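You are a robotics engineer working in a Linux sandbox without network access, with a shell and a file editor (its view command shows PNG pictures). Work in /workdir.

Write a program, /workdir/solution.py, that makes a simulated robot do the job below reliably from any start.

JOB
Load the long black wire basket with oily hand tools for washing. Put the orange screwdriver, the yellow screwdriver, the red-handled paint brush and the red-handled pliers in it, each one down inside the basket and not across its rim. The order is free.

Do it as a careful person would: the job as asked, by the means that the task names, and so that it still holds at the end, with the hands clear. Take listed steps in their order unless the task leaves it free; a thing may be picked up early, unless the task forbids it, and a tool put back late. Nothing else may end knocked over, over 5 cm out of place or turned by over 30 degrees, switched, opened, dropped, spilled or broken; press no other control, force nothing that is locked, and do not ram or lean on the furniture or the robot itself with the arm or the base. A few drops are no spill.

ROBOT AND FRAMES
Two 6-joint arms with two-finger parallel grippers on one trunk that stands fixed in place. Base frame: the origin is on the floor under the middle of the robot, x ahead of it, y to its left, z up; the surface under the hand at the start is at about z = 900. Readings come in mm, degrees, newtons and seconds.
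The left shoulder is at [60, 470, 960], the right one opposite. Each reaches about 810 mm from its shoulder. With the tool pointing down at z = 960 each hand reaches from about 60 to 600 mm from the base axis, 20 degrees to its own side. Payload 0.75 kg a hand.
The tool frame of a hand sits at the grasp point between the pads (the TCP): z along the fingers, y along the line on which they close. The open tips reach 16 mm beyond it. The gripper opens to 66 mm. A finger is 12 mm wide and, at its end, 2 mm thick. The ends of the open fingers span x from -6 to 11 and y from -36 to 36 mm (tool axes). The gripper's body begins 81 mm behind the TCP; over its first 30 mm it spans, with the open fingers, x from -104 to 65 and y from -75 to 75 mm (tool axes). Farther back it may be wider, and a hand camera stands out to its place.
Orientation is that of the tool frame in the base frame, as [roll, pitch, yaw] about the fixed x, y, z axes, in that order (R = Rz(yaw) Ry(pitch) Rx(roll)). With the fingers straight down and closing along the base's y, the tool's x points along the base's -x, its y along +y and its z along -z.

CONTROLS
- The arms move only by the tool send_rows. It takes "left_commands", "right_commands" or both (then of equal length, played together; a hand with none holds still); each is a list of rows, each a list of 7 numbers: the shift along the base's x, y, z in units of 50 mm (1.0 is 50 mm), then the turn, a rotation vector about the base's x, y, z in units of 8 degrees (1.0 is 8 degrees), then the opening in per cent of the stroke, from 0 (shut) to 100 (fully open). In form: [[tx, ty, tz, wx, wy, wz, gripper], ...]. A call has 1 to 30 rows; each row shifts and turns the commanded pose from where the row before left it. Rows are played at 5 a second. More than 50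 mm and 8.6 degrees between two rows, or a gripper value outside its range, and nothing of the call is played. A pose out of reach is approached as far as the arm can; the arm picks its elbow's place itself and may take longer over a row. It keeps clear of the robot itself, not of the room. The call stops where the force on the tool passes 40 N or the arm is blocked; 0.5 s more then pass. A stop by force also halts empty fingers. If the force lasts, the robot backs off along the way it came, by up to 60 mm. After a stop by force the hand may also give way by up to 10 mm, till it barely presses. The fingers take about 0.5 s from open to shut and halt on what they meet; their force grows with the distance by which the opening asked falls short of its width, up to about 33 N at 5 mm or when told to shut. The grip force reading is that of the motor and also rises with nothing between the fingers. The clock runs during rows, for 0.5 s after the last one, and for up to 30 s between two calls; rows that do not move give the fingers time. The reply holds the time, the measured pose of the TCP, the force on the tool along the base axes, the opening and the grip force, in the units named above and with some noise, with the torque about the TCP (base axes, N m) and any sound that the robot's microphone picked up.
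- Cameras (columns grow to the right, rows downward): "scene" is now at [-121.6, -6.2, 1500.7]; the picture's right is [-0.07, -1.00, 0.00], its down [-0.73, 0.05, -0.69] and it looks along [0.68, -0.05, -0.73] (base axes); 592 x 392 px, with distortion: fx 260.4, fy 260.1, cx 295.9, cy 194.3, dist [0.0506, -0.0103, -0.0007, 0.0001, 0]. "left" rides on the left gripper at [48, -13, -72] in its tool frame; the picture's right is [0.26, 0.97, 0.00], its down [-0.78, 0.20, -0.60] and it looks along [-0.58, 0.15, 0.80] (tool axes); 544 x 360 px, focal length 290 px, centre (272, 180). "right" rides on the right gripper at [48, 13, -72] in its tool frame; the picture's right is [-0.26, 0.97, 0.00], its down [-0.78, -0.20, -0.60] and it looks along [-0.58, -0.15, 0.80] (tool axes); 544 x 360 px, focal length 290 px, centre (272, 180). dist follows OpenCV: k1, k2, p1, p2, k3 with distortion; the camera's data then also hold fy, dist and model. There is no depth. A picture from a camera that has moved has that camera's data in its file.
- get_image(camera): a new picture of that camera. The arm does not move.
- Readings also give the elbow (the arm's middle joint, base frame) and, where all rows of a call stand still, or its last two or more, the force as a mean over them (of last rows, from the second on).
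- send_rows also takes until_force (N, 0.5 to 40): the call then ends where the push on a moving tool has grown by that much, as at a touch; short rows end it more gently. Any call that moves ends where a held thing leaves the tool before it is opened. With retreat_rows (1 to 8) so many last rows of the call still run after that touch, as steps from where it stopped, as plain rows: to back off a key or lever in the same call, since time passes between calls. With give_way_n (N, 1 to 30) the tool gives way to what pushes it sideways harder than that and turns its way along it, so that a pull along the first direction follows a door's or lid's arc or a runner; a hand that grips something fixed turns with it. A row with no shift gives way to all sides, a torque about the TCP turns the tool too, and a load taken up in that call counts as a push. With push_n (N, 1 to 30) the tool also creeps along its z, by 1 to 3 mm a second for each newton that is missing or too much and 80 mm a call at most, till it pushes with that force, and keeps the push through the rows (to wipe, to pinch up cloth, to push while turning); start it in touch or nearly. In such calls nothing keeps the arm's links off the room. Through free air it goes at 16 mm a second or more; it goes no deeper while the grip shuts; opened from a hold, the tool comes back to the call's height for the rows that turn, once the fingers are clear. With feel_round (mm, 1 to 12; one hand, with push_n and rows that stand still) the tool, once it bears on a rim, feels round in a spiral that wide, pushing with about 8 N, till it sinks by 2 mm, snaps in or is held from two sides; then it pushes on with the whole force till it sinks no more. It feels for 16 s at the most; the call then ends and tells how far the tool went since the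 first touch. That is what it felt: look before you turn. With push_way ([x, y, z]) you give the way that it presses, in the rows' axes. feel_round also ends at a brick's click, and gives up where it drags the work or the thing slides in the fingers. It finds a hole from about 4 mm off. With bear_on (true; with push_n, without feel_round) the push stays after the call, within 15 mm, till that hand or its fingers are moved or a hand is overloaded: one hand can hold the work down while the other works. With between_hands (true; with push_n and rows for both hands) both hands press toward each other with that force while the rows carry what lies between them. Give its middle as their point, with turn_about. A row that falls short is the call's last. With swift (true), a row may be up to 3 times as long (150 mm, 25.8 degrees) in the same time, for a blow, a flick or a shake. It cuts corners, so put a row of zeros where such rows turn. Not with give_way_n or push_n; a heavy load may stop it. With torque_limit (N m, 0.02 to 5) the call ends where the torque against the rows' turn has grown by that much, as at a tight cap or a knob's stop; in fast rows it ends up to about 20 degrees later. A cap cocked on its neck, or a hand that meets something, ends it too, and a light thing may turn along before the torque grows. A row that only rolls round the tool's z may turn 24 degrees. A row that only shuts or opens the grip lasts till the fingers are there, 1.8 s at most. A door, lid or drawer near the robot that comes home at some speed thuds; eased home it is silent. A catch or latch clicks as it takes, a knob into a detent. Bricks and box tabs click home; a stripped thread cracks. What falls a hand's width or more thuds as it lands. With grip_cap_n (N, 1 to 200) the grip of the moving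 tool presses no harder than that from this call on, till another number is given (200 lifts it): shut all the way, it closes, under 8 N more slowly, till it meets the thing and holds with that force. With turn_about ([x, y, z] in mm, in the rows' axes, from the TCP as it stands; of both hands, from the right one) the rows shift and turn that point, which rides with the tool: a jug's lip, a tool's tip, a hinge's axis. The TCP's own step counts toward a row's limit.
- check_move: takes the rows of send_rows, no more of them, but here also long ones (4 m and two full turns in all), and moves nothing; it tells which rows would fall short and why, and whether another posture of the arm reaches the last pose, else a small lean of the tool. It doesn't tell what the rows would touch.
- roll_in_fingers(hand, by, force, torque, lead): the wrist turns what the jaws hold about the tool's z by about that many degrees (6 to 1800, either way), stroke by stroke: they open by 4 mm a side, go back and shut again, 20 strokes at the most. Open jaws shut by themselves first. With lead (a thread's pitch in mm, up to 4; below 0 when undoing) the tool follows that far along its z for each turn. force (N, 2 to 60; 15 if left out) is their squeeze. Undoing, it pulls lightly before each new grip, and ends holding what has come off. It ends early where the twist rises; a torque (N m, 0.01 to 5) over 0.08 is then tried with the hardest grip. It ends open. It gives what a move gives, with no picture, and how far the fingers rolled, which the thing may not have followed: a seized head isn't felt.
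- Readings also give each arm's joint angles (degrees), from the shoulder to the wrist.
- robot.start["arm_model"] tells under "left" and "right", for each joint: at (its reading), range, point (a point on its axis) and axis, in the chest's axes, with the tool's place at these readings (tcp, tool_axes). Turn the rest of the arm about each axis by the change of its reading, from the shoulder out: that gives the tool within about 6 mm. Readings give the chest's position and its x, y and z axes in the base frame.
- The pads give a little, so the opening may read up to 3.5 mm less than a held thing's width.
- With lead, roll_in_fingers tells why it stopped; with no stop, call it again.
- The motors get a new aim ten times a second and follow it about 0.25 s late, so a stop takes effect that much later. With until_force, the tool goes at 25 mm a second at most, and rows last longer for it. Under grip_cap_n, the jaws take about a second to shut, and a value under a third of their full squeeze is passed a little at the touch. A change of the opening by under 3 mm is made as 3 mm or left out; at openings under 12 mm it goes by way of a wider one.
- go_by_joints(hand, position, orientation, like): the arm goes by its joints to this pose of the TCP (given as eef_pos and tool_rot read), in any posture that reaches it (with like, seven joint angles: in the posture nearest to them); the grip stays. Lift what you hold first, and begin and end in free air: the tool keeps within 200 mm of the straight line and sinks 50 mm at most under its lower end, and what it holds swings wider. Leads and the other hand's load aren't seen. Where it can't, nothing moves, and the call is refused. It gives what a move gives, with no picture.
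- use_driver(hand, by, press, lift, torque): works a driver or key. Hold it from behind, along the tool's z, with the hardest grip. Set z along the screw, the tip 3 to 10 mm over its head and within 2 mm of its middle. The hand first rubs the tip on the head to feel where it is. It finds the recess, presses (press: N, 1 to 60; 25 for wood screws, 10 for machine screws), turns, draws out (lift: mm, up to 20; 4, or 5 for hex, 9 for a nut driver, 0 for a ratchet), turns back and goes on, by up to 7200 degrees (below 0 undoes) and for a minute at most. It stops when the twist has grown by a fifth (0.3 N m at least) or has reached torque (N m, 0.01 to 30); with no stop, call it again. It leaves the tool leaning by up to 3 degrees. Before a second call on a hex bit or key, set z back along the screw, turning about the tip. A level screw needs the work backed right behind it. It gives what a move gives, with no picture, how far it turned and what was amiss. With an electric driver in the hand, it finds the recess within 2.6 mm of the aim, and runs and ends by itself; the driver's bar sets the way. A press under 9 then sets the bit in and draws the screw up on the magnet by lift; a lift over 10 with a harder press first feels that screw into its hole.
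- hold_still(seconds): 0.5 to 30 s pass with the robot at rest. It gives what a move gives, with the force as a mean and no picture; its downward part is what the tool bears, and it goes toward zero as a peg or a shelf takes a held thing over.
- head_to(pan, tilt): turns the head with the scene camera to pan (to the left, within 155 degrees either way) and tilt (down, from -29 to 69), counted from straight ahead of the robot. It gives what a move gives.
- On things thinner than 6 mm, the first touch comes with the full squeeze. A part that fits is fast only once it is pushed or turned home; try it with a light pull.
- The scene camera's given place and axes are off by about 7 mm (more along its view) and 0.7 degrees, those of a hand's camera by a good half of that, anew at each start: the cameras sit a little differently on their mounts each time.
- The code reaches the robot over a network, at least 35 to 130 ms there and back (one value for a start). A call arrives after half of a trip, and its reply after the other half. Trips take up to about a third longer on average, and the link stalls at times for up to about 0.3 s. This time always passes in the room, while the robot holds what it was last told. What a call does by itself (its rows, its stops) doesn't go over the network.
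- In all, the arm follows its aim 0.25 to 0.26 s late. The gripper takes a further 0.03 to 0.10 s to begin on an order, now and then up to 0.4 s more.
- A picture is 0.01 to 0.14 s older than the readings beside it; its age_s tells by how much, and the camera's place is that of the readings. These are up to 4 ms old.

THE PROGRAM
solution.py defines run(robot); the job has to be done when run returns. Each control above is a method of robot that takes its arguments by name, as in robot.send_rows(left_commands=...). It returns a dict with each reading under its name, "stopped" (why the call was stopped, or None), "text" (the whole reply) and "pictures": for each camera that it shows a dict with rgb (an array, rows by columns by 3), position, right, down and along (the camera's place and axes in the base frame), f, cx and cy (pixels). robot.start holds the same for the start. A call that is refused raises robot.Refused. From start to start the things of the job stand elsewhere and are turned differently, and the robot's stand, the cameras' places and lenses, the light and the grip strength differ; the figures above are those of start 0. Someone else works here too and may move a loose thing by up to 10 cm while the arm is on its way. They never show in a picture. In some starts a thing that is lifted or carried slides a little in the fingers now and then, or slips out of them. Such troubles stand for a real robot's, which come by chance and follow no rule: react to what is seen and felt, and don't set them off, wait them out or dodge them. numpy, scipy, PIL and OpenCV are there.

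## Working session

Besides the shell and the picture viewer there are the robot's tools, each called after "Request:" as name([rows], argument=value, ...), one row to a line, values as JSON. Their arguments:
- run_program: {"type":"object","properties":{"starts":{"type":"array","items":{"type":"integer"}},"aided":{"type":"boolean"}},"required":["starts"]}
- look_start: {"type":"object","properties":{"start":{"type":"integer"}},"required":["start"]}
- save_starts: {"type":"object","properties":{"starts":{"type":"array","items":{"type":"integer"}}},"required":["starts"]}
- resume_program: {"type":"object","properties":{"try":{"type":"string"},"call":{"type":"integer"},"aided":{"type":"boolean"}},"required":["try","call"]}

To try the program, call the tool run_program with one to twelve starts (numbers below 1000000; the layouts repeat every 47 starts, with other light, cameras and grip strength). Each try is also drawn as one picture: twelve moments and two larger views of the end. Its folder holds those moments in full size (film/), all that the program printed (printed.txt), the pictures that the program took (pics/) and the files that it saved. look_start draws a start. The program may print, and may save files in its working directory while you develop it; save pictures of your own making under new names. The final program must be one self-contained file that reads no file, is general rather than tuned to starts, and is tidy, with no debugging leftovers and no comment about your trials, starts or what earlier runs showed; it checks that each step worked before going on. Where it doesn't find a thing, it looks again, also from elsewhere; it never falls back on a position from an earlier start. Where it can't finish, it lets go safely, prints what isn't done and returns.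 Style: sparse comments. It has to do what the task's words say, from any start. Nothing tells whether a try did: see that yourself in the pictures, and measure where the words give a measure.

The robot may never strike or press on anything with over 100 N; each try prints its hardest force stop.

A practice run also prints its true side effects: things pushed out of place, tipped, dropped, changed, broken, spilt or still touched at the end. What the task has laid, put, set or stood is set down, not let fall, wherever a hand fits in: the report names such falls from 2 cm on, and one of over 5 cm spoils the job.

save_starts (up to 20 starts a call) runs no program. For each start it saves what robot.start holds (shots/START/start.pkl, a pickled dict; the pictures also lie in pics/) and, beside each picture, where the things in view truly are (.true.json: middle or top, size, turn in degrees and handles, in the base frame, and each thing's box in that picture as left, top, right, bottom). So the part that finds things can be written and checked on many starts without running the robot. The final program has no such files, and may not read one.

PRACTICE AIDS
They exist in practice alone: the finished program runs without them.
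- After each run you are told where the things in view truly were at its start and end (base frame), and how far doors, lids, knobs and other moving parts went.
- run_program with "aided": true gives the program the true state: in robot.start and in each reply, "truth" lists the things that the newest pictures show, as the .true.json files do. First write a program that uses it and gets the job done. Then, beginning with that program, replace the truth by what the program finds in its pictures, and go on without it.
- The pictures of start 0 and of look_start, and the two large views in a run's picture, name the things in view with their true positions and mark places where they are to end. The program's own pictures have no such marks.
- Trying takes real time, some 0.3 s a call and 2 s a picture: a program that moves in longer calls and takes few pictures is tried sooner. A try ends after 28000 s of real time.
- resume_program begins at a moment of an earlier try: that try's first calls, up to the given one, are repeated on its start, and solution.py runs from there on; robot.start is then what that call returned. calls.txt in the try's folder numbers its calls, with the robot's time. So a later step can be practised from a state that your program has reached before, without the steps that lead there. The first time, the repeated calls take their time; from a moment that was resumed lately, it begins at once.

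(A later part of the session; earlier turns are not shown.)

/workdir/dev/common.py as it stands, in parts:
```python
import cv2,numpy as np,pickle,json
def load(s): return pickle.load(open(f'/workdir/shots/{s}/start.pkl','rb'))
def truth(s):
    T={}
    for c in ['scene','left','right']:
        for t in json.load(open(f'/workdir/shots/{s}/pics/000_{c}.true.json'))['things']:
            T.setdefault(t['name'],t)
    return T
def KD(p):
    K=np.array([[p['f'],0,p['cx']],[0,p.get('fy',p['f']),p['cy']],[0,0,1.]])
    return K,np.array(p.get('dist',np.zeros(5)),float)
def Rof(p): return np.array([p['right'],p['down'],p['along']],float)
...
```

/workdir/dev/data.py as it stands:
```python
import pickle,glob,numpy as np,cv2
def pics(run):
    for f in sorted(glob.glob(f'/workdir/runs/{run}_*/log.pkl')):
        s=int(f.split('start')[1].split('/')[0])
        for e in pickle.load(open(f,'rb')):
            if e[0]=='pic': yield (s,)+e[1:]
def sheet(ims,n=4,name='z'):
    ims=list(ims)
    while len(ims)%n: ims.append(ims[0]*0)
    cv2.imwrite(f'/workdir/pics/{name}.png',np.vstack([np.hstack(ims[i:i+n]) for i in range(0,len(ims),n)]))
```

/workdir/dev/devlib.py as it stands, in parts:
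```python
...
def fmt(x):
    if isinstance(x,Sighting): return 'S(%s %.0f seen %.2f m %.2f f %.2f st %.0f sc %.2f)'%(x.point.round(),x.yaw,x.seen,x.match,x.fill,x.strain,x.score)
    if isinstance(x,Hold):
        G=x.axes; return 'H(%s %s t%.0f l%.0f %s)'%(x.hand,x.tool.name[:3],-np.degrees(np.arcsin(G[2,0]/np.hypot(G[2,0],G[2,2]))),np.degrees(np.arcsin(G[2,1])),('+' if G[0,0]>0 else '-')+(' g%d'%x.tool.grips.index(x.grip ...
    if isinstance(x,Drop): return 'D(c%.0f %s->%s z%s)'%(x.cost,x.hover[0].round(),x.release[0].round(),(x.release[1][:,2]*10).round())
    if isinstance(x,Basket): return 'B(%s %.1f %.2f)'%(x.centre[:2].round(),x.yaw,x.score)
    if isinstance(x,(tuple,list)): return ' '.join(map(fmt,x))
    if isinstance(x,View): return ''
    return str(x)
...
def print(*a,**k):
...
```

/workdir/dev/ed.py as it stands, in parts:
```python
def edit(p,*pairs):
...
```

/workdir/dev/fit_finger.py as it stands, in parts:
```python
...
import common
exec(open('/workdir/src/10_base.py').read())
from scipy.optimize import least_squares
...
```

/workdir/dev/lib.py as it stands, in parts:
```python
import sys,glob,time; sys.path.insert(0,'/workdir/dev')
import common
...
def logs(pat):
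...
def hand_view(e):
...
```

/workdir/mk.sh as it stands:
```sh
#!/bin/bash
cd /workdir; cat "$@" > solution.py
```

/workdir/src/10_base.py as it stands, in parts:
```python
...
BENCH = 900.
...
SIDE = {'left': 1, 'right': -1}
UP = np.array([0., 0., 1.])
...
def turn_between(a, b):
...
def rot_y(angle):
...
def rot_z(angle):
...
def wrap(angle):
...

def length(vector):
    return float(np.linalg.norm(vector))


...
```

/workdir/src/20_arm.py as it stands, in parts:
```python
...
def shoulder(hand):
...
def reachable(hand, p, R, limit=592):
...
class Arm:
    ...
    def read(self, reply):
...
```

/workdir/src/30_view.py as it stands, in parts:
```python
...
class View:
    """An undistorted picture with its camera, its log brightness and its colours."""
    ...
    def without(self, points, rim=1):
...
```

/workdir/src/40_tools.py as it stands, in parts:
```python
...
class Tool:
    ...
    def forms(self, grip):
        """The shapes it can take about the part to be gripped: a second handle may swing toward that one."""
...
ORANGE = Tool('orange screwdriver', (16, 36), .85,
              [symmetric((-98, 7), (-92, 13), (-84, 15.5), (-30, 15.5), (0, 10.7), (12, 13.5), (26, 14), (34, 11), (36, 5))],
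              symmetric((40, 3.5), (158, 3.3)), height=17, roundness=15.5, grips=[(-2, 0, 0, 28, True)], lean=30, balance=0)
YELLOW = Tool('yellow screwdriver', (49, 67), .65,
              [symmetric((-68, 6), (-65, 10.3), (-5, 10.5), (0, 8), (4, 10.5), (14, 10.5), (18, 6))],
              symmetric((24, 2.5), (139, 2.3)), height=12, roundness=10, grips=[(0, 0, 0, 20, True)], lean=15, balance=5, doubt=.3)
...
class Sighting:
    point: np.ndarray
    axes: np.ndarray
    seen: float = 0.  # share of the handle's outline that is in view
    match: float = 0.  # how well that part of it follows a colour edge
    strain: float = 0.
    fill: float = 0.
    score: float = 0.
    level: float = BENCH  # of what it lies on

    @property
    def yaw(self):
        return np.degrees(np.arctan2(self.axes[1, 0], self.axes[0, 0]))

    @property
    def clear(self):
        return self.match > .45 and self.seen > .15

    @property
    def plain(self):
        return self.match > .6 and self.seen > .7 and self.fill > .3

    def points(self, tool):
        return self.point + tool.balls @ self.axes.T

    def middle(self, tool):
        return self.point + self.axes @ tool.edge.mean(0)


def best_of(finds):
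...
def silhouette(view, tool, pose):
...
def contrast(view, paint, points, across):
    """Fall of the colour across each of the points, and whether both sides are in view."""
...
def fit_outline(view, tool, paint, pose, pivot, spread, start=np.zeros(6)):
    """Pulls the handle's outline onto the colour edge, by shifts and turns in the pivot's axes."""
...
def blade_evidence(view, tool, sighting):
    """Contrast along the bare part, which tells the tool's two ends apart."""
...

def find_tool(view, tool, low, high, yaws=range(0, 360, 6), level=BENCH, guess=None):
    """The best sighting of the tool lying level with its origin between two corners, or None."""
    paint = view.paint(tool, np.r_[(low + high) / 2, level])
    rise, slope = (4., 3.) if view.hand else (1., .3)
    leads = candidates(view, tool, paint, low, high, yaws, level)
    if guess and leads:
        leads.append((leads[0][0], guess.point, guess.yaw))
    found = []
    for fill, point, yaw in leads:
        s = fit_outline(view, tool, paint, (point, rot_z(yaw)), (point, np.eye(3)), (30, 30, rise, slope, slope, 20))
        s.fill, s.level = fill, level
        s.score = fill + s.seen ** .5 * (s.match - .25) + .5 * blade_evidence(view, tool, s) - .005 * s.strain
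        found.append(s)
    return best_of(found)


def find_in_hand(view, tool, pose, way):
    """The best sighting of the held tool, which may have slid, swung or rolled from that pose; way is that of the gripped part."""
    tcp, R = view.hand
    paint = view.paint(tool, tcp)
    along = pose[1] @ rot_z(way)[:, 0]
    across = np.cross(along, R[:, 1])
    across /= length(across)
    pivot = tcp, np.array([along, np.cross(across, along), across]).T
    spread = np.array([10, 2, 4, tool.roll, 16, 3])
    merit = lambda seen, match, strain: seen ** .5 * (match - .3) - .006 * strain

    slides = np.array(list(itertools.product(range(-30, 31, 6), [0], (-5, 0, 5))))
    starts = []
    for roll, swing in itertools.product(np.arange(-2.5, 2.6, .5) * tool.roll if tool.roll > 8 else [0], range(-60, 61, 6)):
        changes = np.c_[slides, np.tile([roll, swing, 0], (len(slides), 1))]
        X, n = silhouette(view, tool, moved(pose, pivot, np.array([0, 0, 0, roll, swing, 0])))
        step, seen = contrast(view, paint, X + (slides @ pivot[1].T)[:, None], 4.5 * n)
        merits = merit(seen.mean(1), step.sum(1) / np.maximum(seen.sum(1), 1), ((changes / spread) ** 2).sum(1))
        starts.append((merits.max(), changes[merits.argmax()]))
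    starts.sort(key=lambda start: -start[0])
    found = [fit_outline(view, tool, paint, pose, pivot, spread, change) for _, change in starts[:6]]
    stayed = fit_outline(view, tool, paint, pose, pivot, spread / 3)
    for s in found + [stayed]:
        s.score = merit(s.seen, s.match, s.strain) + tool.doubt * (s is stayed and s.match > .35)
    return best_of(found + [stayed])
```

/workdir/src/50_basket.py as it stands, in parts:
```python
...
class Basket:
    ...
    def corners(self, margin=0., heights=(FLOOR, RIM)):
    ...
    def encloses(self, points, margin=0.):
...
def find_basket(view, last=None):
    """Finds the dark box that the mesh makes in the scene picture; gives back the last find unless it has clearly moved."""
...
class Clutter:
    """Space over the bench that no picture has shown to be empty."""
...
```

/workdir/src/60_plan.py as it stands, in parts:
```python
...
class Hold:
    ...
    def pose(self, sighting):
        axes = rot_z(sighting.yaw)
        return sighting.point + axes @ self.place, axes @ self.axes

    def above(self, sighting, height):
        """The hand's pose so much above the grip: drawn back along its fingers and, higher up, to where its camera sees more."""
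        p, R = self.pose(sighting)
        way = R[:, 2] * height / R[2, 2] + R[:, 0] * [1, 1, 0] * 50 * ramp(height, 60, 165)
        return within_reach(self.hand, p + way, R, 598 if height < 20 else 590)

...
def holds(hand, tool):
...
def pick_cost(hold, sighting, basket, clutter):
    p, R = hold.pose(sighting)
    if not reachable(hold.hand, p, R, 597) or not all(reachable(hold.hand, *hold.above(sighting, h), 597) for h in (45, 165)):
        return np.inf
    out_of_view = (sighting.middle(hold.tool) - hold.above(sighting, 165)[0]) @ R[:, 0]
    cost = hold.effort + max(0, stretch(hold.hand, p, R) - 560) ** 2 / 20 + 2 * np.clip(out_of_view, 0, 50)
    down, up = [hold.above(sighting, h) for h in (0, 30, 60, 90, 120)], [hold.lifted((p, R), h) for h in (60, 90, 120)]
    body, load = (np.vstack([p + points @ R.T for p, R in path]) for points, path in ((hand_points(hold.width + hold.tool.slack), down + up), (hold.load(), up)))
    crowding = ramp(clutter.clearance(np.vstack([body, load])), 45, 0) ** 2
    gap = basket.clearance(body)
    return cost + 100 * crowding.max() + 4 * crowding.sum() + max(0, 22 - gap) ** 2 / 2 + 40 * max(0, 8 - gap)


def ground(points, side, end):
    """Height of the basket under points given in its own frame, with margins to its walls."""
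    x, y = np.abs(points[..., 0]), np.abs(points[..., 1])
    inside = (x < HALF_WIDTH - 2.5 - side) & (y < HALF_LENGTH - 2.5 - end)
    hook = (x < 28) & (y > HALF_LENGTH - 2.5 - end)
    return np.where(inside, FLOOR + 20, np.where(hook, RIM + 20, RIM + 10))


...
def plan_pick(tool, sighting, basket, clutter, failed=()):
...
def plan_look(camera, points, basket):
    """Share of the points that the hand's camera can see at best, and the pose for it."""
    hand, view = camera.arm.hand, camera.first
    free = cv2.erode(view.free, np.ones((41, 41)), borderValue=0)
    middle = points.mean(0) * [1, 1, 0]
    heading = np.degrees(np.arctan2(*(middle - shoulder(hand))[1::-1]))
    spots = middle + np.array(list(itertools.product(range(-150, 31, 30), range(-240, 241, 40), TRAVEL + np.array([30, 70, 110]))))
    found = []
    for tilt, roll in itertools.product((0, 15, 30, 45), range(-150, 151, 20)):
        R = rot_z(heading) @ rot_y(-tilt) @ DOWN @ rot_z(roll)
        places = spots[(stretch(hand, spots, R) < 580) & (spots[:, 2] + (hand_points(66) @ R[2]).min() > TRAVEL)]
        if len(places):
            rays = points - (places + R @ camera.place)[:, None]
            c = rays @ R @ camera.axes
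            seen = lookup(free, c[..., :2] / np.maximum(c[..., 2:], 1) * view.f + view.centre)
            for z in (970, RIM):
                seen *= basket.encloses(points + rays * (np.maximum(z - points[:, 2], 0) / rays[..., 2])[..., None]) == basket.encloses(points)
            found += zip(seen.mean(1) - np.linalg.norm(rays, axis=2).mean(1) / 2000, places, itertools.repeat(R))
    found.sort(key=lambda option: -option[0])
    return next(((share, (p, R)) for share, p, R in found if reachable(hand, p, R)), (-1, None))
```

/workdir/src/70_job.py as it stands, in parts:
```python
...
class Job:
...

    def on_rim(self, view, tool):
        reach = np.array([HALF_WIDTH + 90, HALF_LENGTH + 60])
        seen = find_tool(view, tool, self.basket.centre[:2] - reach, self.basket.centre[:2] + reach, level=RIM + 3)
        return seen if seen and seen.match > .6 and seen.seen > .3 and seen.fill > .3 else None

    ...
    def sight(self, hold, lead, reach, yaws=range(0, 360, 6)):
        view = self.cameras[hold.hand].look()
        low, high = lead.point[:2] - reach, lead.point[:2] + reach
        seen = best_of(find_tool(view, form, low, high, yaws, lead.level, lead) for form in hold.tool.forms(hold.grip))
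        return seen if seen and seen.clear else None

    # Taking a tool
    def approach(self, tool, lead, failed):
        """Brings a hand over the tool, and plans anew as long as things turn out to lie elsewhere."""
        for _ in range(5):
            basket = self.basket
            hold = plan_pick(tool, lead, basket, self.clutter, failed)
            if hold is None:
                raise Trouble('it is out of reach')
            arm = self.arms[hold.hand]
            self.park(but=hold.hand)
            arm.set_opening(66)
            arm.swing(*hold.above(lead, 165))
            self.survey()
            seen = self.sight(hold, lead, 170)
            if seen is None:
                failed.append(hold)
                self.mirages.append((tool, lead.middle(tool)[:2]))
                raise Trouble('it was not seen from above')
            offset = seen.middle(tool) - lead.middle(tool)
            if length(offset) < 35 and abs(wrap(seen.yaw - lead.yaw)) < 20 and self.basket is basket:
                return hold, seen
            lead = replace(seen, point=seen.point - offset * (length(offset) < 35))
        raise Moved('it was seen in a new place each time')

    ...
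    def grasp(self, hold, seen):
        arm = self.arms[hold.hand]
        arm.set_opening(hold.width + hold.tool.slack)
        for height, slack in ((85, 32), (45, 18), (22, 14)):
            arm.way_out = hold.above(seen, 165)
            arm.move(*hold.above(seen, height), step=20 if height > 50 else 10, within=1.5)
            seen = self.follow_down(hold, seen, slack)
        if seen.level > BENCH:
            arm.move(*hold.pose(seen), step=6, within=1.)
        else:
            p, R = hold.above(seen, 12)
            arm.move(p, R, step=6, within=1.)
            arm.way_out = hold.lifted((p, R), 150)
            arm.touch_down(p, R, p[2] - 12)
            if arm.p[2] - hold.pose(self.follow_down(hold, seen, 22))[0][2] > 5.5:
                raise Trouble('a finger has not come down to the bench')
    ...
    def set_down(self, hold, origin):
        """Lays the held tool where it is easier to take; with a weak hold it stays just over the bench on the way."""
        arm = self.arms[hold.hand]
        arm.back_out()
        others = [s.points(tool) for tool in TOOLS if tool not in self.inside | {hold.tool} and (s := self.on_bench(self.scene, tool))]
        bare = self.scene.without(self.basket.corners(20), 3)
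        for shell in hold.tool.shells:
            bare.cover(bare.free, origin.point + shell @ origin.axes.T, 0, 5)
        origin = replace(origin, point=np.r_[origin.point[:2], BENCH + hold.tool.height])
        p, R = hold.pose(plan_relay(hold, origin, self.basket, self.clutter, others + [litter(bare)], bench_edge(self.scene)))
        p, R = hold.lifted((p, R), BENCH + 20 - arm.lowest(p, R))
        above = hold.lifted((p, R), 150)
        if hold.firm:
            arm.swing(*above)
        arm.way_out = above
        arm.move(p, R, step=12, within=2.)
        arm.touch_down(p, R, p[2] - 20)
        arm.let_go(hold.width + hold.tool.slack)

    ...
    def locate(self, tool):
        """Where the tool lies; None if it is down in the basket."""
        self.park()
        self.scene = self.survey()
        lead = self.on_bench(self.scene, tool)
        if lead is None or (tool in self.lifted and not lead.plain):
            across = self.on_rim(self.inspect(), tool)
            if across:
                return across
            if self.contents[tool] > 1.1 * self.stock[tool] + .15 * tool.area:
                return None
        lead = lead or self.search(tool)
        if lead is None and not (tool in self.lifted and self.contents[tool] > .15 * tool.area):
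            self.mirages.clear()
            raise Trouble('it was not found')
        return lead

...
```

```bash
cd /workdir && python3 - <<'E'
import sys; sys.path.insert(0,'/workdir/dev'); from ed import edit
edit('src/10_base.py',
("""def length(""","""def bearing(vector):
    return np.degrees(np.arctan2(vector[1], vector[0]))


def length("""))
edit('src/40_tools.py',
("""    level: float = BENCH  # of what it lies on
""","""    level: float = BENCH  # of what it lies on
    pitch: float = 0.  # if it stands on its butt
"""),
("return np.degrees(np.arctan2(self.axes[1, 0], self.axes[0, 0]))","return wrap(bearing(self.axes[:, 1]) - 90)"),
("""        s.score = fill + s.seen ** .5 * (s.match - .25) + .5 * blade_evidence(view, tool, s) - .005 * s.strain
        found.append(s)
    return best_of(found)
""","""        s.score = fill + likelihood(view, tool, s)
        found.append(s)
    return best_of(found)


def find_standing(view, tool, near):
    \"\"\"The best sighting of a round tool that stands on its butt near a point, upright or leaning.\"\"\"
    foot = np.r_[near[:2], BENCH]
    paint = view.paint(tool, foot)
    shifts = np.array(list(itertools.product(range(-119, 120, 7), range(-119, 120, 7), [0])))
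    starts = []
    for pitch, yaw in [(90, bearing(foot - view.place)), *itertools.product((35, 46, 60), range(0, 360, 12))]:
        axes = rot_z(yaw) @ rot_y(-pitch)
        pose = foot + axes @ [-tool.edge[:, 0].min(), 0, 0] + UP * tool.roundness * .7 * axes[2, 2], axes
        X, n = silhouette(view, tool, pose)
        step, seen = contrast(view, paint, X[::2] + shifts[:, None], 5 * n[::2])
        merits = (step - .25 * seen).sum(1)
        starts.append((merits.max() + 1e3 * (pitch == 90), pose, shifts[merits.argmax()], pitch))
    found = []
    for _, (point, axes), shift, pitch in sorted(starts, key=lambda start: -start[0])[:5]:
        lean = 2 if pitch == 90 else 10
        s = fit_outline(view, tool, paint, (point + shift, axes), (foot + shift, np.eye(3)), (20, 20, 4, lean, lean, 1))
        s.pitch = 90 if pitch == 90 else np.degrees(np.arcsin(s.axes[2, 0]))
        s.score = likelihood(view, tool, s) - .1 * (pitch < 90)
        found.append(s)
    return best_of(found)
"""),
("""def find_tool(""","""def likelihood(view, tool, s):
    return s.seen ** .5 * (s.match - .25) + .5 * blade_evidence(view, tool, s) - .005 * s.strain


def find_tool("""))
edit('src/60_plan.py',("heading = np.degrees(np.arctan2(*(middle - shoulder(hand))[1::-1]))","heading = bearing(middle - shoulder(hand))"))
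E
cat > dev/t_stand.py <<'E'
exec(open('/workdir/dev/lib.py').read())
res=[]; ims=[]; seen_n={}
for e in logs(sys.argv[1]):
    for tool in (ORANGE,YELLOW):
        t=e['truth'].get(tool.name)
        if not t: continue
        c=np.array(t['centre']); up=t['foot_top_z'][1]>1100 and t['foot_top_z'][0]<905
        if e['kind']=='scene':
            v=View(e['pic']); v.free=e['free'].astype(np.float32)
            key=(e['run'],tool.name,tuple(c.round(-1)))
            if key in seen_n and not up: continue
            seen_n[key]=1; bk=find_basket(v)
            if t['foot_top_z'][0]>905 or bk.encloses(c): continue
            v=v.without(bk.corners(-4))
        elif e['by']=='sight' and e['hold'][0]==tool.name: v=hand_view(e)
        else: continue
        f=find_tool(v,tool,c[:2]-170,c[:2]+170)
        if f is None: continue
        t0=time.time(); s=find_standing(v,tool,f.middle(tool)); dt=time.time()-t0
        d=s.score-(f.score-f.fill); res.append((up,e['kind'],d))
        if up or d>-.05: print(e['run'],e['n'],e['kind'],tool.name[:3],'UP' if up else '  ','d %.2f level m %.2f seen %.2f | m %.2f seen %.2f pitch %.0f yaw %.0f'%(d,f.match,f.seen,s.match,s.seen,s.pitch,s.yaw),s.point.round(),c)
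print(len(res),dt,[np.percentile([d for u,k,d in res if not u and k==kk],[5,50,95]).round(2).tolist() for kk in('scene','hand')])
E
(python3 dev/t_stand.py '025' > /tmp/a.txt &  python3 dev/t_stand.py '026_start5' > /tmp/b.txt; wait); cat /tmp/a.txt /tmp/b.txt
```

```text
025_start50 3 scene ora    d -0.03 level m 0.30 seen 1.00 | m 0.35 seen 1.00 pitch 47 yaw 144 [ 243. -143.  980.] [298. -55. 920.]
025_start50 52 scene ora UP d 0.12 level m 0.59 seen 0.72 | m 0.71 seen 0.79 pitch 90 yaw -9 [302. -67. 999.] [ 293.  -69. 1027.]
025_start50 56 scene ora UP d 0.09 level m 0.60 seen 0.70 | m 0.68 seen 0.78 pitch 90 yaw -9 [302. -67. 999.] [ 293.  -69. 1027.]
025_start50 57 hand ora UP d 0.62 level m 0.45 seen 1.00 | m 0.76 seen 0.92 pitch 90 yaw 79 [287. -60. 999.] [ 293.  -69. 1027.]
025_start50 60 scene ora UP d 0.12 level m 0.59 seen 0.72 | m 0.71 seen 0.80 pitch 90 yaw -9 [301. -66. 999.] [ 293.  -69. 1027.]
025_start50 85 scene ora UP d 0.10 level m 0.58 seen 0.72 | m 0.69 seen 0.79 pitch 90 yaw -9 [303. -67. 998.] [ 293.  -69. 1027.]
025_start50 91 scene ora UP d 0.11 level m 0.58 seen 0.72 | m 0.69 seen 0.79 pitch 90 yaw -9 [301. -67. 999.] [ 293.  -69. 1027.]
025_start50 92 hand ora UP d 0.59 level m 0.38 seen 0.90 | m 0.93 seen 0.76 pitch 90 yaw 18 [ 272.  -63. 1002.] [ 293.  -69. 1027.]
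025_start50 95 scene ora UP d 0.10 level m 0.59 seen 0.71 | m 0.69 seen 0.79 pitch 90 yaw -9 [304. -67. 998.] [ 293.  -69. 1027.]
025_start50 110 scene ora UP d 0.06 level m 0.19 seen 0.78 | m 0.05 seen 0.04 pitch 90 yaw 3 [194. -21. 998.] [ 293.  -69. 1027.]
025_start50 111 hand ora UP d 0.16 level m 0.84 seen 0.61 | m 0.92 seen 0.74 pitch 90 yaw -31 [292. -57. 993.] [ 293.  -69. 1027.]
025_start50 114 scene ora UP d 0.11 level m 0.57 seen 0.72 | m 0.68 seen 0.79 pitch 90 yaw -9 [301. -67. 999.] [ 293.  -69. 1027.]
025_start50 115 hand ora UP d 0.23 level m 0.63 seen 1.00 | m 0.90 seen 1.00 pitch 90 yaw 57 [286. -59. 991.] [ 293.  -69. 1027.]
025_start50 118 scene ora UP d 0.02 level m 0.23 seen 1.00 | m 0.47 seen 0.05 pitch 90 yaw 3 [301. -66. 998.] [ 293.  -69. 1027.]
025_start50 119 hand ora UP d 0.32 level m 0.72 seen 0.45 | m 0.89 seen 0.90 pitch 90 yaw -42 [290. -57. 997.] [ 293.  -69. 1027.]
025_start50 122 scene ora UP d -0.11 level m 0.22 seen 0.92 | m 0.00 seen 0.01 pitch 90 yaw 3 [ 186. -106.  998.] [ 293.  -69. 1027.]
025_start50 123 hand ora UP d 0.41 level m 0.61 seen 1.00 | m 0.95 seen 1.00 pitch 90 yaw 40 [283. -62. 995.] [ 293.  -69. 1027.]
025_start50 127 hand ora UP d 0.28 level m 0.54 seen 0.85 | m 0.81 seen 0.87 pitch 90 yaw -46 [293. -56. 996.] [ 293.  -69. 1027.]
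025_start50 138 hand ora    d -0.05 level m 0.70 seen 0.74 | m 0.75 seen 1.00 pitch 53 yaw 144 [ 293. -144.  978.] [ 335. -193.  916.]
025_start50 277 hand yel    d 0.18 level m 0.84 seen 0.73 | m 0.85 seen 1.00 pitch 33 yaw 84 [ 267. -248.  939.] [ 258. -339.  913.]
025_start53 19 hand ora    d 0.16 level m 1.00 seen 0.65 | m 0.94 seen 1.00 pitch 40 yaw 108 [316. -85. 968.] [319. -34. 920.]
025_start53 28 hand ora    d -0.03 level m 0.96 seen 0.90 | m 0.82 seen 1.00 pitch 27 yaw 96 [327. -87. 943.] [319. -34. 920.]
025_start53 152 hand yel    d -0.01 level m 0.82 seen 1.00 | m 0.92 seen 1.00 pitch 37 yaw 108 [ 409. -300.  946.] [ 414. -249.  913.]
025_start59 3 scene yel    d 0.08 level m 0.80 seen 1.00 | m 0.60 seen 1.00 pitch 47 yaw 144 [ 297. -384.  955.] [ 351. -386.  913.]
025_start59 23 hand ora    d -0.02 level m 0.85 seen 1.00 | m 0.86 seen 1.00 pitch 31 yaw -60 [254.  64. 957.] [292.  17. 920.]
025_start59 28 hand ora    d 0.01 level m 0.89 seen 0.91 | m 0.79 seen 0.98 pitch 33 yaw -72 [252.  69. 957.] [292.  17. 920.]
025_start72 3 scene yel    d 0.02 level m 0.91 seen 1.00 | m 0.91 seen 1.00 pitch 35 yaw 156 [ 426. -331.  945.] [ 377. -323.  913.]
79 0.7341573238372803 [[-0.28, -0.12, 0.06], [-0.48, -0.21, -0.0]]
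026_start51 27 hand ora    d 0.03 level m 0.78 seen 0.85 | m 0.81 seen 0.97 pitch 26 yaw -120 [298.  35. 947.] [295. -10. 920.]
026_start51 47 hand ora    d -0.03 level m 0.54 seen 1.00 | m 0.72 seen 0.67 pitch 33 yaw -108 [282. -16. 961.] [295. -10. 920.]
026_start52 3 scene ora    d -0.01 level m 0.42 seen 1.00 | m 0.42 seen 1.00 pitch 46 yaw 156 [ 295. -114.  979.] [349. -16. 920.]
026_start52 3 scene yel    d 0.12 level m 0.90 seen 1.00 | m 0.87 seen 1.00 pitch 59 yaw 144 [ 221. -243.  962.] [ 295. -335.  913.]
026_start52 18 hand ora    d 0.03 level m 0.56 seen 0.87 | m 0.70 seen 1.00 pitch 38 yaw -120 [301. -63. 970.] [349. -16. 920.]
026_start52 47 hand ora    d -0.04 level m 0.37 seen 0.80 | m 0.51 seen 0.83 pitch 14 yaw -101 [319. -91. 932.] [349. -16. 920.]
026_start52 164 hand yel    d 0.05 level m 0.87 seen 1.00 | m 0.97 seen 1.00 pitch 42 yaw -60 [ 251. -278.  950.] [ 295. -335.  913.]
026_start54 3 scene yel    d 0.17 level m 0.91 seen 1.00 | m 0.88 seen 1.00 pitch 46 yaw 132 [ 251. -273.  954.] [ 296. -331.  913.]
026_start55 3 scene yel    d -0.03 level m 0.80 seen 1.00 | m 0.58 seen 1.00 pitch 46 yaw 132 [ 331. -378.  955.] [ 379. -364.  913.]
026_start55 148 hand yel    d 0.14 level m 0.91 seen 0.74 | m 0.94 seen 1.00 pitch 38 yaw -96 [ 380. -445.  947.] [ 379. -364.  913.]
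026_start55 154 hand yel    d 0.12 level m 0.94 seen 0.69 | m 0.93 seen 1.00 pitch 37 yaw -96 [ 377. -439.  942.] [ 379. -364.  913.]
026_start55 157 hand yel    d 0.04 level m 0.95 seen 0.66 | m 0.92 seen 1.00 pitch 33 yaw -96 [ 375. -435.  936.] [ 379. -364.  913.]
026_start56 3 scene yel    d 0.17 level m 0.96 seen 1.00 | m 0.94 seen 1.00 pitch 45 yaw 144 [ 305. -346.  953.] [ 294. -367.  913.]
026_start56 156 hand yel    d -0.00 level m 0.97 seen 0.74 | m 0.89 seen 1.00 pitch 34 yaw -48 [ 348. -415.  938.] [ 294. -367.  913.]
026_start57 3 scene ora    d -0.00 level m 0.47 seen 1.00 | m 0.44 seen 1.00 pitch 46 yaw -168 [353.  50. 978.] [410.  64. 920.]
026_start57 3 scene yel    d 0.00 level m 0.95 seen 1.00 | m 0.90 seen 1.00 pitch 36 yaw 144 [ 290. -233.  945.] [ 347. -289.  913.]
026_start57 188 scene yel    d 0.17 level m 0.92 seen 1.00 | m 0.90 seen 1.00 pitch 44 yaw 144 [ 306. -244.  952.] [ 359. -297.  913.]
026_start57 193 hand yel    d 0.23 level m 0.98 seen 0.64 | m 0.92 seen 1.00 pitch 47 yaw -60 [ 333. -277.  954.] [ 359. -297.  913.]
026_start57 198 hand yel    d -0.01 level m 0.97 seen 1.00 | m 0.92 seen 1.00 pitch 42 yaw 132 [ 338. -245.  951.] [ 359. -297.  913.]
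026_start57 204 hand yel    d 0.08 level m 0.94 seen 0.64 | m 0.87 seen 1.00 pitch 38 yaw 120 [ 332. -244.  944.] [ 359. -297.  913.]
026_start57 209 hand yel    d 0.04 level m 0.93 seen 0.63 | m 0.78 seen 1.00 pitch 45 yaw 120 [ 333. -241.  951.] [ 359. -297.  913.]
026_start58 133 hand yel    d 0.09 level m 0.90 seen 0.81 | m 0.79 seen 1.00 pitch 36 yaw -144 [ 340. -254.  947.] [ 305. -294.  913.]
106 0.692943811416626 [[-0.3, -0.05, 0.17], [-0.44, -0.17, 0.07]]
```

```bash
cd /workdir && python3 - <<'E'
import sys,re; sys.path.insert(0,'/workdir/dev'); from ed import edit
s=open('src/40_tools.py').read()
a=s.index('def find_standing'); b=s.index('def find_in_hand')
s=s[:a]+'''def find_standing(view, tool, near):
    """The best sighting of a round tool that stands on its butt near a point."""
    point, axes = np.r_[near[:2], BENCH - tool.edge[:, 0].min()], rot_z(bearing(near - view.place)) @ rot_y(-90)
    paint = view.paint(tool, point)
    points = point + np.array(list(itertools.product(range(-140, 141, 5), range(-140, 141, 5), [0])))
    X, n = silhouette(view, tool, (np.zeros(3) + point, axes))
    step, seen = contrast(view, paint, X - point + points[:, None], 5 * n)
    point = points[(step - .25 * seen).sum(1).argmax()]
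    s = fit_outline(view, tool, paint, (point, axes), (point, np.eye(3)), (20, 20, 4, 2, 2, 1))
    s.score, s.upright = likelihood(view, tool, s), True
    s.axes = rot_z(bearing(point - shoulder('left' if point[1] > 0 else 'right'))) @ rot_y(-90)  # its top side faces the nearer arm
    return s


'''+s[b:]
s=s.replace("np.zeros(3) + point","point").replace("    pitch: float = 0.  # if it stands on its butt\n","    upright: bool = False\n")
open('src/40_tools.py','w').write(s)
edit('dev/t_stand.py',("s.pitch,s.yaw","90,s.yaw"))
E
(python3 dev/t_stand.py '02[0-5]' > /tmp/a.txt &  python3 dev/t_stand.py '026' > /tmp/b.txt; wait); cat /tmp/a.txt /tmp/b.txt | cut -c1-140
```

```text
020_start59 140 hand yel    d -0.03 level m 0.94 seen 1.00 | m 0.93 seen 1.00 pitch 90 yaw 13 [ 333. -407.  967.] [ 351. -386.  913.]
020_start59 151 hand yel    d -0.00 level m 0.97 seen 0.23 | m 1.00 seen 0.29 pitch 90 yaw 14 [ 311. -403.  967.] [ 303. -316.  913.]
025_start50 52 scene ora UP d 0.11 level m 0.59 seen 0.72 | m 0.70 seen 0.79 pitch 90 yaw 59 [302. -67. 999.] [ 293.  -69. 1027.]
025_start50 56 scene ora UP d 0.08 level m 0.60 seen 0.70 | m 0.67 seen 0.78 pitch 90 yaw 59 [303. -67. 999.] [ 293.  -69. 1027.]
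025_start50 57 hand ora UP d 0.63 level m 0.45 seen 1.00 | m 0.78 seen 0.92 pitch 90 yaw 61 [287. -61. 999.] [ 293.  -69. 1027.]
025_start50 60 scene ora UP d 0.11 level m 0.59 seen 0.72 | m 0.70 seen 0.79 pitch 90 yaw 59 [302. -67. 999.] [ 293.  -69. 1027.]
025_start50 85 scene ora UP d 0.11 level m 0.58 seen 0.72 | m 0.70 seen 0.79 pitch 90 yaw 59 [303. -67. 999.] [ 293.  -69. 1027.]
025_start50 91 scene ora UP d 0.11 level m 0.58 seen 0.72 | m 0.69 seen 0.79 pitch 90 yaw 59 [302. -67. 999.] [ 293.  -69. 1027.]
025_start50 92 hand ora UP d 0.59 level m 0.38 seen 0.90 | m 0.93 seen 0.76 pitch 90 yaw 61 [ 273.  -63. 1002.] [ 293.  -69. 1027.]
025_start50 95 scene ora UP d 0.10 level m 0.59 seen 0.71 | m 0.69 seen 0.79 pitch 90 yaw 59 [303. -67. 999.] [ 293.  -69. 1027.]
025_start50 110 scene ora UP d 0.07 level m 0.19 seen 0.78 | m 0.00 seen 0.02 pitch 90 yaw 68 [ 198. -126.  998.] [ 293.  -69. 1027.]
025_start50 111 hand ora UP d 0.16 level m 0.84 seen 0.61 | m 0.92 seen 0.74 pitch 90 yaw 61 [292. -57. 993.] [ 293.  -69. 1027.]
025_start50 114 scene ora UP d 0.11 level m 0.57 seen 0.72 | m 0.67 seen 0.79 pitch 90 yaw 59 [302. -67. 999.] [ 293.  -69. 1027.]
025_start50 115 hand ora UP d 0.24 level m 0.63 seen 1.00 | m 0.91 seen 1.00 pitch 90 yaw 61 [286. -59. 991.] [ 293.  -69. 1027.]
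025_start50 118 scene ora UP d 0.00 level m 0.23 seen 1.00 | m 0.42 seen 0.04 pitch 90 yaw 60 [301. -63. 998.] [ 293.  -69. 1027.]
025_start50 119 hand ora UP d 0.33 level m 0.72 seen 0.45 | m 0.90 seen 0.90 pitch 90 yaw 61 [290. -57. 997.] [ 293.  -69. 1027.]
025_start50 122 scene ora UP d -0.11 level m 0.22 seen 0.92 | m 0.00 seen 0.01 pitch 90 yaw 72 [182. -87. 998.] [ 293.  -69. 1027.]
025_start50 123 hand ora UP d 0.41 level m 0.61 seen 1.00 | m 0.95 seen 1.00 pitch 90 yaw 62 [283. -62. 995.] [ 293.  -69. 1027.]
025_start50 127 hand ora UP d 0.29 level m 0.54 seen 0.85 | m 0.81 seen 0.87 pitch 90 yaw 61 [293. -55. 996.] [ 293.  -69. 1027.]
230 0.06406545639038086 [[-0.75, -0.52, -0.3], [-0.92, -0.45, -0.14]]
026_start52 164 hand yel    d 0.16 level m 0.87 seen 1.00 | m 0.93 seen 1.00 pitch 90 yaw 54 [ 226. -243.  966.] [ 295. -335.  913.]
026_start62 3 scene ora    d 0.05 level m 0.41 seen 0.87 | m 0.41 seen 0.41 pitch 90 yaw -51 [397.  51. 998.] [389. -68. 920.]
171 0.08183479309082031 [[-0.78, -0.55, -0.14], [-0.87, -0.52, -0.16]]
```

```bash
cd /workdir && python3 - <<'E'
import sys,re; sys.path.insert(0,'/workdir/dev'); from ed import edit
edit('src/60_plan.py',
("""        axes = rot_z(sighting.yaw)
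""","""        axes = rot_z(sighting.yaw) @ rot_y(-90 * sighting.upright)
"""),
("way = R[:, 2] * height / R[2, 2] + R[:, 0]","way = R[:, 2] * height / min(R[2, 2], -.72) + R[:, 0]"))
edit('src/70_job.py',
("""    def on_rim(self""","""    def or_standing(self, view, tool, lying, near, margin):
        \"\"\"The lying sighting, unless a screwdriver that has been dropped fits better standing on its butt.\"\"\"
        if tool in self.lifted & {ORANGE, YELLOW}:
            seen = find_standing(view, tool, near)
            if seen.match > .5 and seen.seen > .3 and (lying is None or seen.score > lying.score - lying.fill + margin):
                return seen
        return lying

    def on_rim(self"""),
("""hold.tool.forms(hold.grip))
        return seen if""","""hold.tool.forms(hold.grip))
        seen = self.or_standing(view, hold.tool, seen, lead.point, -.05 if lead.upright else .2)
        return seen if"""),
("""            offset = seen.middle(tool) - lead.middle(tool)
            if length(offset) < 35 and abs(wrap(seen.yaw - lead.yaw)) < 20 and self.basket is basket:""",
"""            offset = seen.middle(tool) - lead.middle(tool)
            if length(offset) < 35 and abs(wrap(seen.yaw - lead.yaw)) < 20 and self.basket is basket:"""),
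("if seen.level > BENCH:","if seen.level > BENCH or seen.upright:"),
("origin = replace(origin, point=np.r_[origin.point[:2], BENCH + hold.tool.height])","origin = Sighting(np.r_[origin.point[:2], BENCH + hold.tool.height], rot_z(origin.yaw))"),
("""        if lead is None or (tool in self.lifted and not lead.plain):""","""        lead = lead and self.or_standing(self.scene.without(self.basket.corners(-4)), tool, lead, lead.middle(tool), .05)
        if lead is None or (tool in self.lifted and not (lead.plain or lead.upright)):"""))
edit('dev/devlib.py',("'S(%s %.0f seen","('UP' if x.upright else '')+'S(%s %.0f seen"))
E
cat > /tmp/p.py <<'E'
exec(open('/workdir/dev/lib.py').read())
exec(open('/workdir/dev/devlib.py').read().split("def fmt")[1].split("def truth_of")[0].join(['def fmt','']))
cl=Clutter(); cl.room=np.full(cl.full.shape,100.)
for tool,xy,b in [(ORANGE,(293,-69),(429,-108)),(ORANGE,(390,60),(495,-30)),(ORANGE,(340,10),(445,-30)),(ORANGE,(270,-30),(445,-130)),(ORANGE,(375,94),(495,70)),(YELLOW,(300,-340),(445,-80)),(YELLOW,(380,-420),(495,-80)),(YELLOW,(260,-370),(429,-80))]:
    p=np.r_[xy,BENCH-tool.edge[:,0].min()]; s=Sighting(p,rot_z(bearing(p-shoulder('left' if p[1]>0 else 'right')))@rot_y(-90),upright=True); B=Basket(np.r_[b,0.],0)
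    h=plan_pick(tool,s,B,cl); print(tool.name[:3],xy,fmt(h),h and (round(pick_cost(h,s,B,cl)),h.above(s,165)[0].round(),h.pose(s)[1][:,2]))
E
python3 /tmp/p.py; grep -n "get_image" runs/025_start50/calls.txt | sed -n 8,16p
```

```text
ora (293, -69) H(right ora t-33 l15 -) (66, array([ 234., -286., 1128.]), array([ 0.2,  0.8, -0.5]))
ora (390, 60) H(left ora t22 l-15 +) (34, array([ 227.,  179., 1083.]), array([ 0.7, -0.5, -0.4]))
ora (340, 10) H(left ora t22 l-15 +) (34, array([ 194.,  150., 1083.]), array([ 0.7, -0.6, -0.4]))
ora (270, -30) H(right ora t-33 l15 -) (66, array([ 229., -252., 1128.]), array([ 0.2,  0.8, -0.5]))
ora (375, 94) H(left ora t-33 l15 -) (66, array([ 191.,  223., 1128.]), array([ 0.7, -0.5, -0.5]))
yel (300, -340) H(right yel t-0 l-28 + WEAK) (376, array([ 165., -544.,  966.]), array([0.6, 0.8, 0. ]))
yel (380, -420) H(right yel t33 l-15 +) (116, array([ 218., -492., 1098.]), array([ 0.8,  0.3, -0.5]))
yel (260, -370) None None
22:22 57.9 s get_image
25:25 61.1 s get_image
28:28 63.7 s get_image
30:30 65.0 s get_image
42:42 74.3 s get_image
52:52 91.7 s get_image
56:56 103.5 s get_image
57:57 103.8 s get_image
60:60 113.9 s get_image
```

```bash
cd /workdir && python3 - <<'E'
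import sys,re; sys.path.insert(0,'/workdir/dev'); from ed import edit
edit('src/40_tools.py',
("""    s.axes = rot_z(bearing(point - shoulder('left' if point[1] > 0 else 'right'))) @ rot_y(-90)  # its top side faces the nearer arm
""",""))
edit('src/60_plan.py',
("    if not reachable(hold.hand, p, R, 597) or","    if R[2, 2] > -.45 or not reachable(hold.hand, p, R, 597) or"),
("""def ground(""","""def facing_a_hand(tool, standing, basket, clutter):
    \"\"\"A standing screwdriver is the same all round; its top side is taken to be the one that a hand gets at best.\"\"\"
    square = [hold for hand in SIDE for hold in holds(hand, tool) if abs(hold.axes[2, 1]) < .05]
    ways = [replace(standing, axes=rot_z(yaw) @ rot_y(-90)) for yaw in range(0, 360, 15)]
    return min(ways, key=lambda way: min(pick_cost(hold, way, basket, clutter) for hold in square))


def ground("""))
edit('src/70_job.py',
("""            hold = plan_pick(tool""","""            if lead.upright:
                lead = facing_a_hand(tool, lead, basket, self.clutter)
            hold = plan_pick(tool"""),
("""-.05 if lead.upright else .2)
""","""-.05 if lead.upright else .2)
        if seen and seen.upright and lead.upright:
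            seen.axes = lead.axes
"""),
("abs(wrap(seen.yaw - lead.yaw)) < 20 and self.basket","length(turn_between(seen.axes, lead.axes)) < 22 and self.basket"))
edit('/tmp/p.py',("    h=plan_pick","    t0=time.time(); s=facing_a_hand(tool,s,B,cl); print(round(time.time()-t0,1),round(s.yaw),end=' '); h=plan_pick"))
E
python3 /tmp/p.py; sed -n 44,52p runs/025_start50/calls.txt
```

```text
ora (293, -69) H(right ora t-33 l15 -) (66, array([ 234., -286., 1128.]), array([ 0.2,  0.8, -0.5]))
ora (390, 60) H(left ora t-33 l15 -) (66, array([ 208.,  193., 1128.]), array([ 0.7, -0.5, -0.5]))
ora (340, 10) H(left ora t-33 l15 -) (66, array([ 177.,  166., 1128.]), array([ 0.6, -0.6, -0.5]))
ora (270, -30) H(right ora t-33 l15 -) (66, array([ 229., -252., 1128.]), array([ 0.2,  0.8, -0.5]))
ora (375, 94) H(left ora t-33 l15 -) (66, array([ 191.,  223., 1128.]), array([ 0.7, -0.5, -0.5]))
yel (300, -340) H(right yel t33 l-28 + WEAK) (422, array([ 199., -493., 1102.]), array([ 0.5,  0.7, -0.5]))
yel (380, -420) H(right yel t33 l-15 +) (116, array([ 218., -492., 1098.]), array([ 0.8,  0.3, -0.5]))
yel (260, -370) None None
44 76.4 s send_rows
45 77.4 s send_rows
46 80.9 s send_rows
47 82.1 s send_rows
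48 83.2 s send_rows
49 84.0 s send_rows
50 90.6 s send_rows
51 91.6 s send_rows
52 91.7 s get_imageTraceback (most recent call last):
  File "<stdin>", line 25, in <module>
  File "/workdir/dev/ed.py", line 2, in edit
    p='/workdir/'+p; s=open(p).read()
                       ~~~~^^^
FileNotFoundError: [Errno 2] No such file or directory: '/workdir//tmp/p.py'
```

```bash
cd /workdir && sed -i 's/    h=plan_pick/    t0=time.time(); s=facing_a_hand(tool,s,B,cl); print(round(time.time()-t0,1),round(s.yaw),end=" "); h=plan_pick/' /tmp/p.py && python3 /tmp/p.py && ./mk.sh src/*.py dev/devlib.py
```

```text
0.2 -60 ora (293, -69) H(left ora t-33 l0 -) (37, array([ 184.,  120., 1123.]), array([ 0.4, -0.7, -0.5]))
0.2 15 ora (390, 60) H(right ora t-33 l0 -) (37, array([ 179.,    3., 1123.]), array([ 0.8,  0.2, -0.5]))
0.2 45 ora (340, 10) H(right ora t-33 l0 -) (37, array([ 186., -144., 1123.]), array([ 0.6,  0.6, -0.5]))
0.1 75 ora (270, -30) H(right ora t-33 l0 -) (37, array([ 213., -241., 1123.]), array([ 0.2,  0.8, -0.5]))
0.1 60 ora (375, 94) H(left ora t33 l30 +) (116, array([ 218.,   33., 1128.]), array([ 0.7,  0.4, -0.5]))
0.1 60 yel (300, -340) H(right yel t-33 l0 -) (31, array([ 188., -534., 1098.]), array([ 0.4,  0.7, -0.5]))
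0.2 -30 yel (380, -420) H(right yel t-33 l0 -) (31, array([ 186., -308., 1098.]), array([ 0.7, -0.4, -0.5]))
0.1 75 yel (260, -370) H(right yel t33 l0 +) (46, array([ 216., -536., 1094.]), array([ 0.2,  0.8, -0.5]))
```

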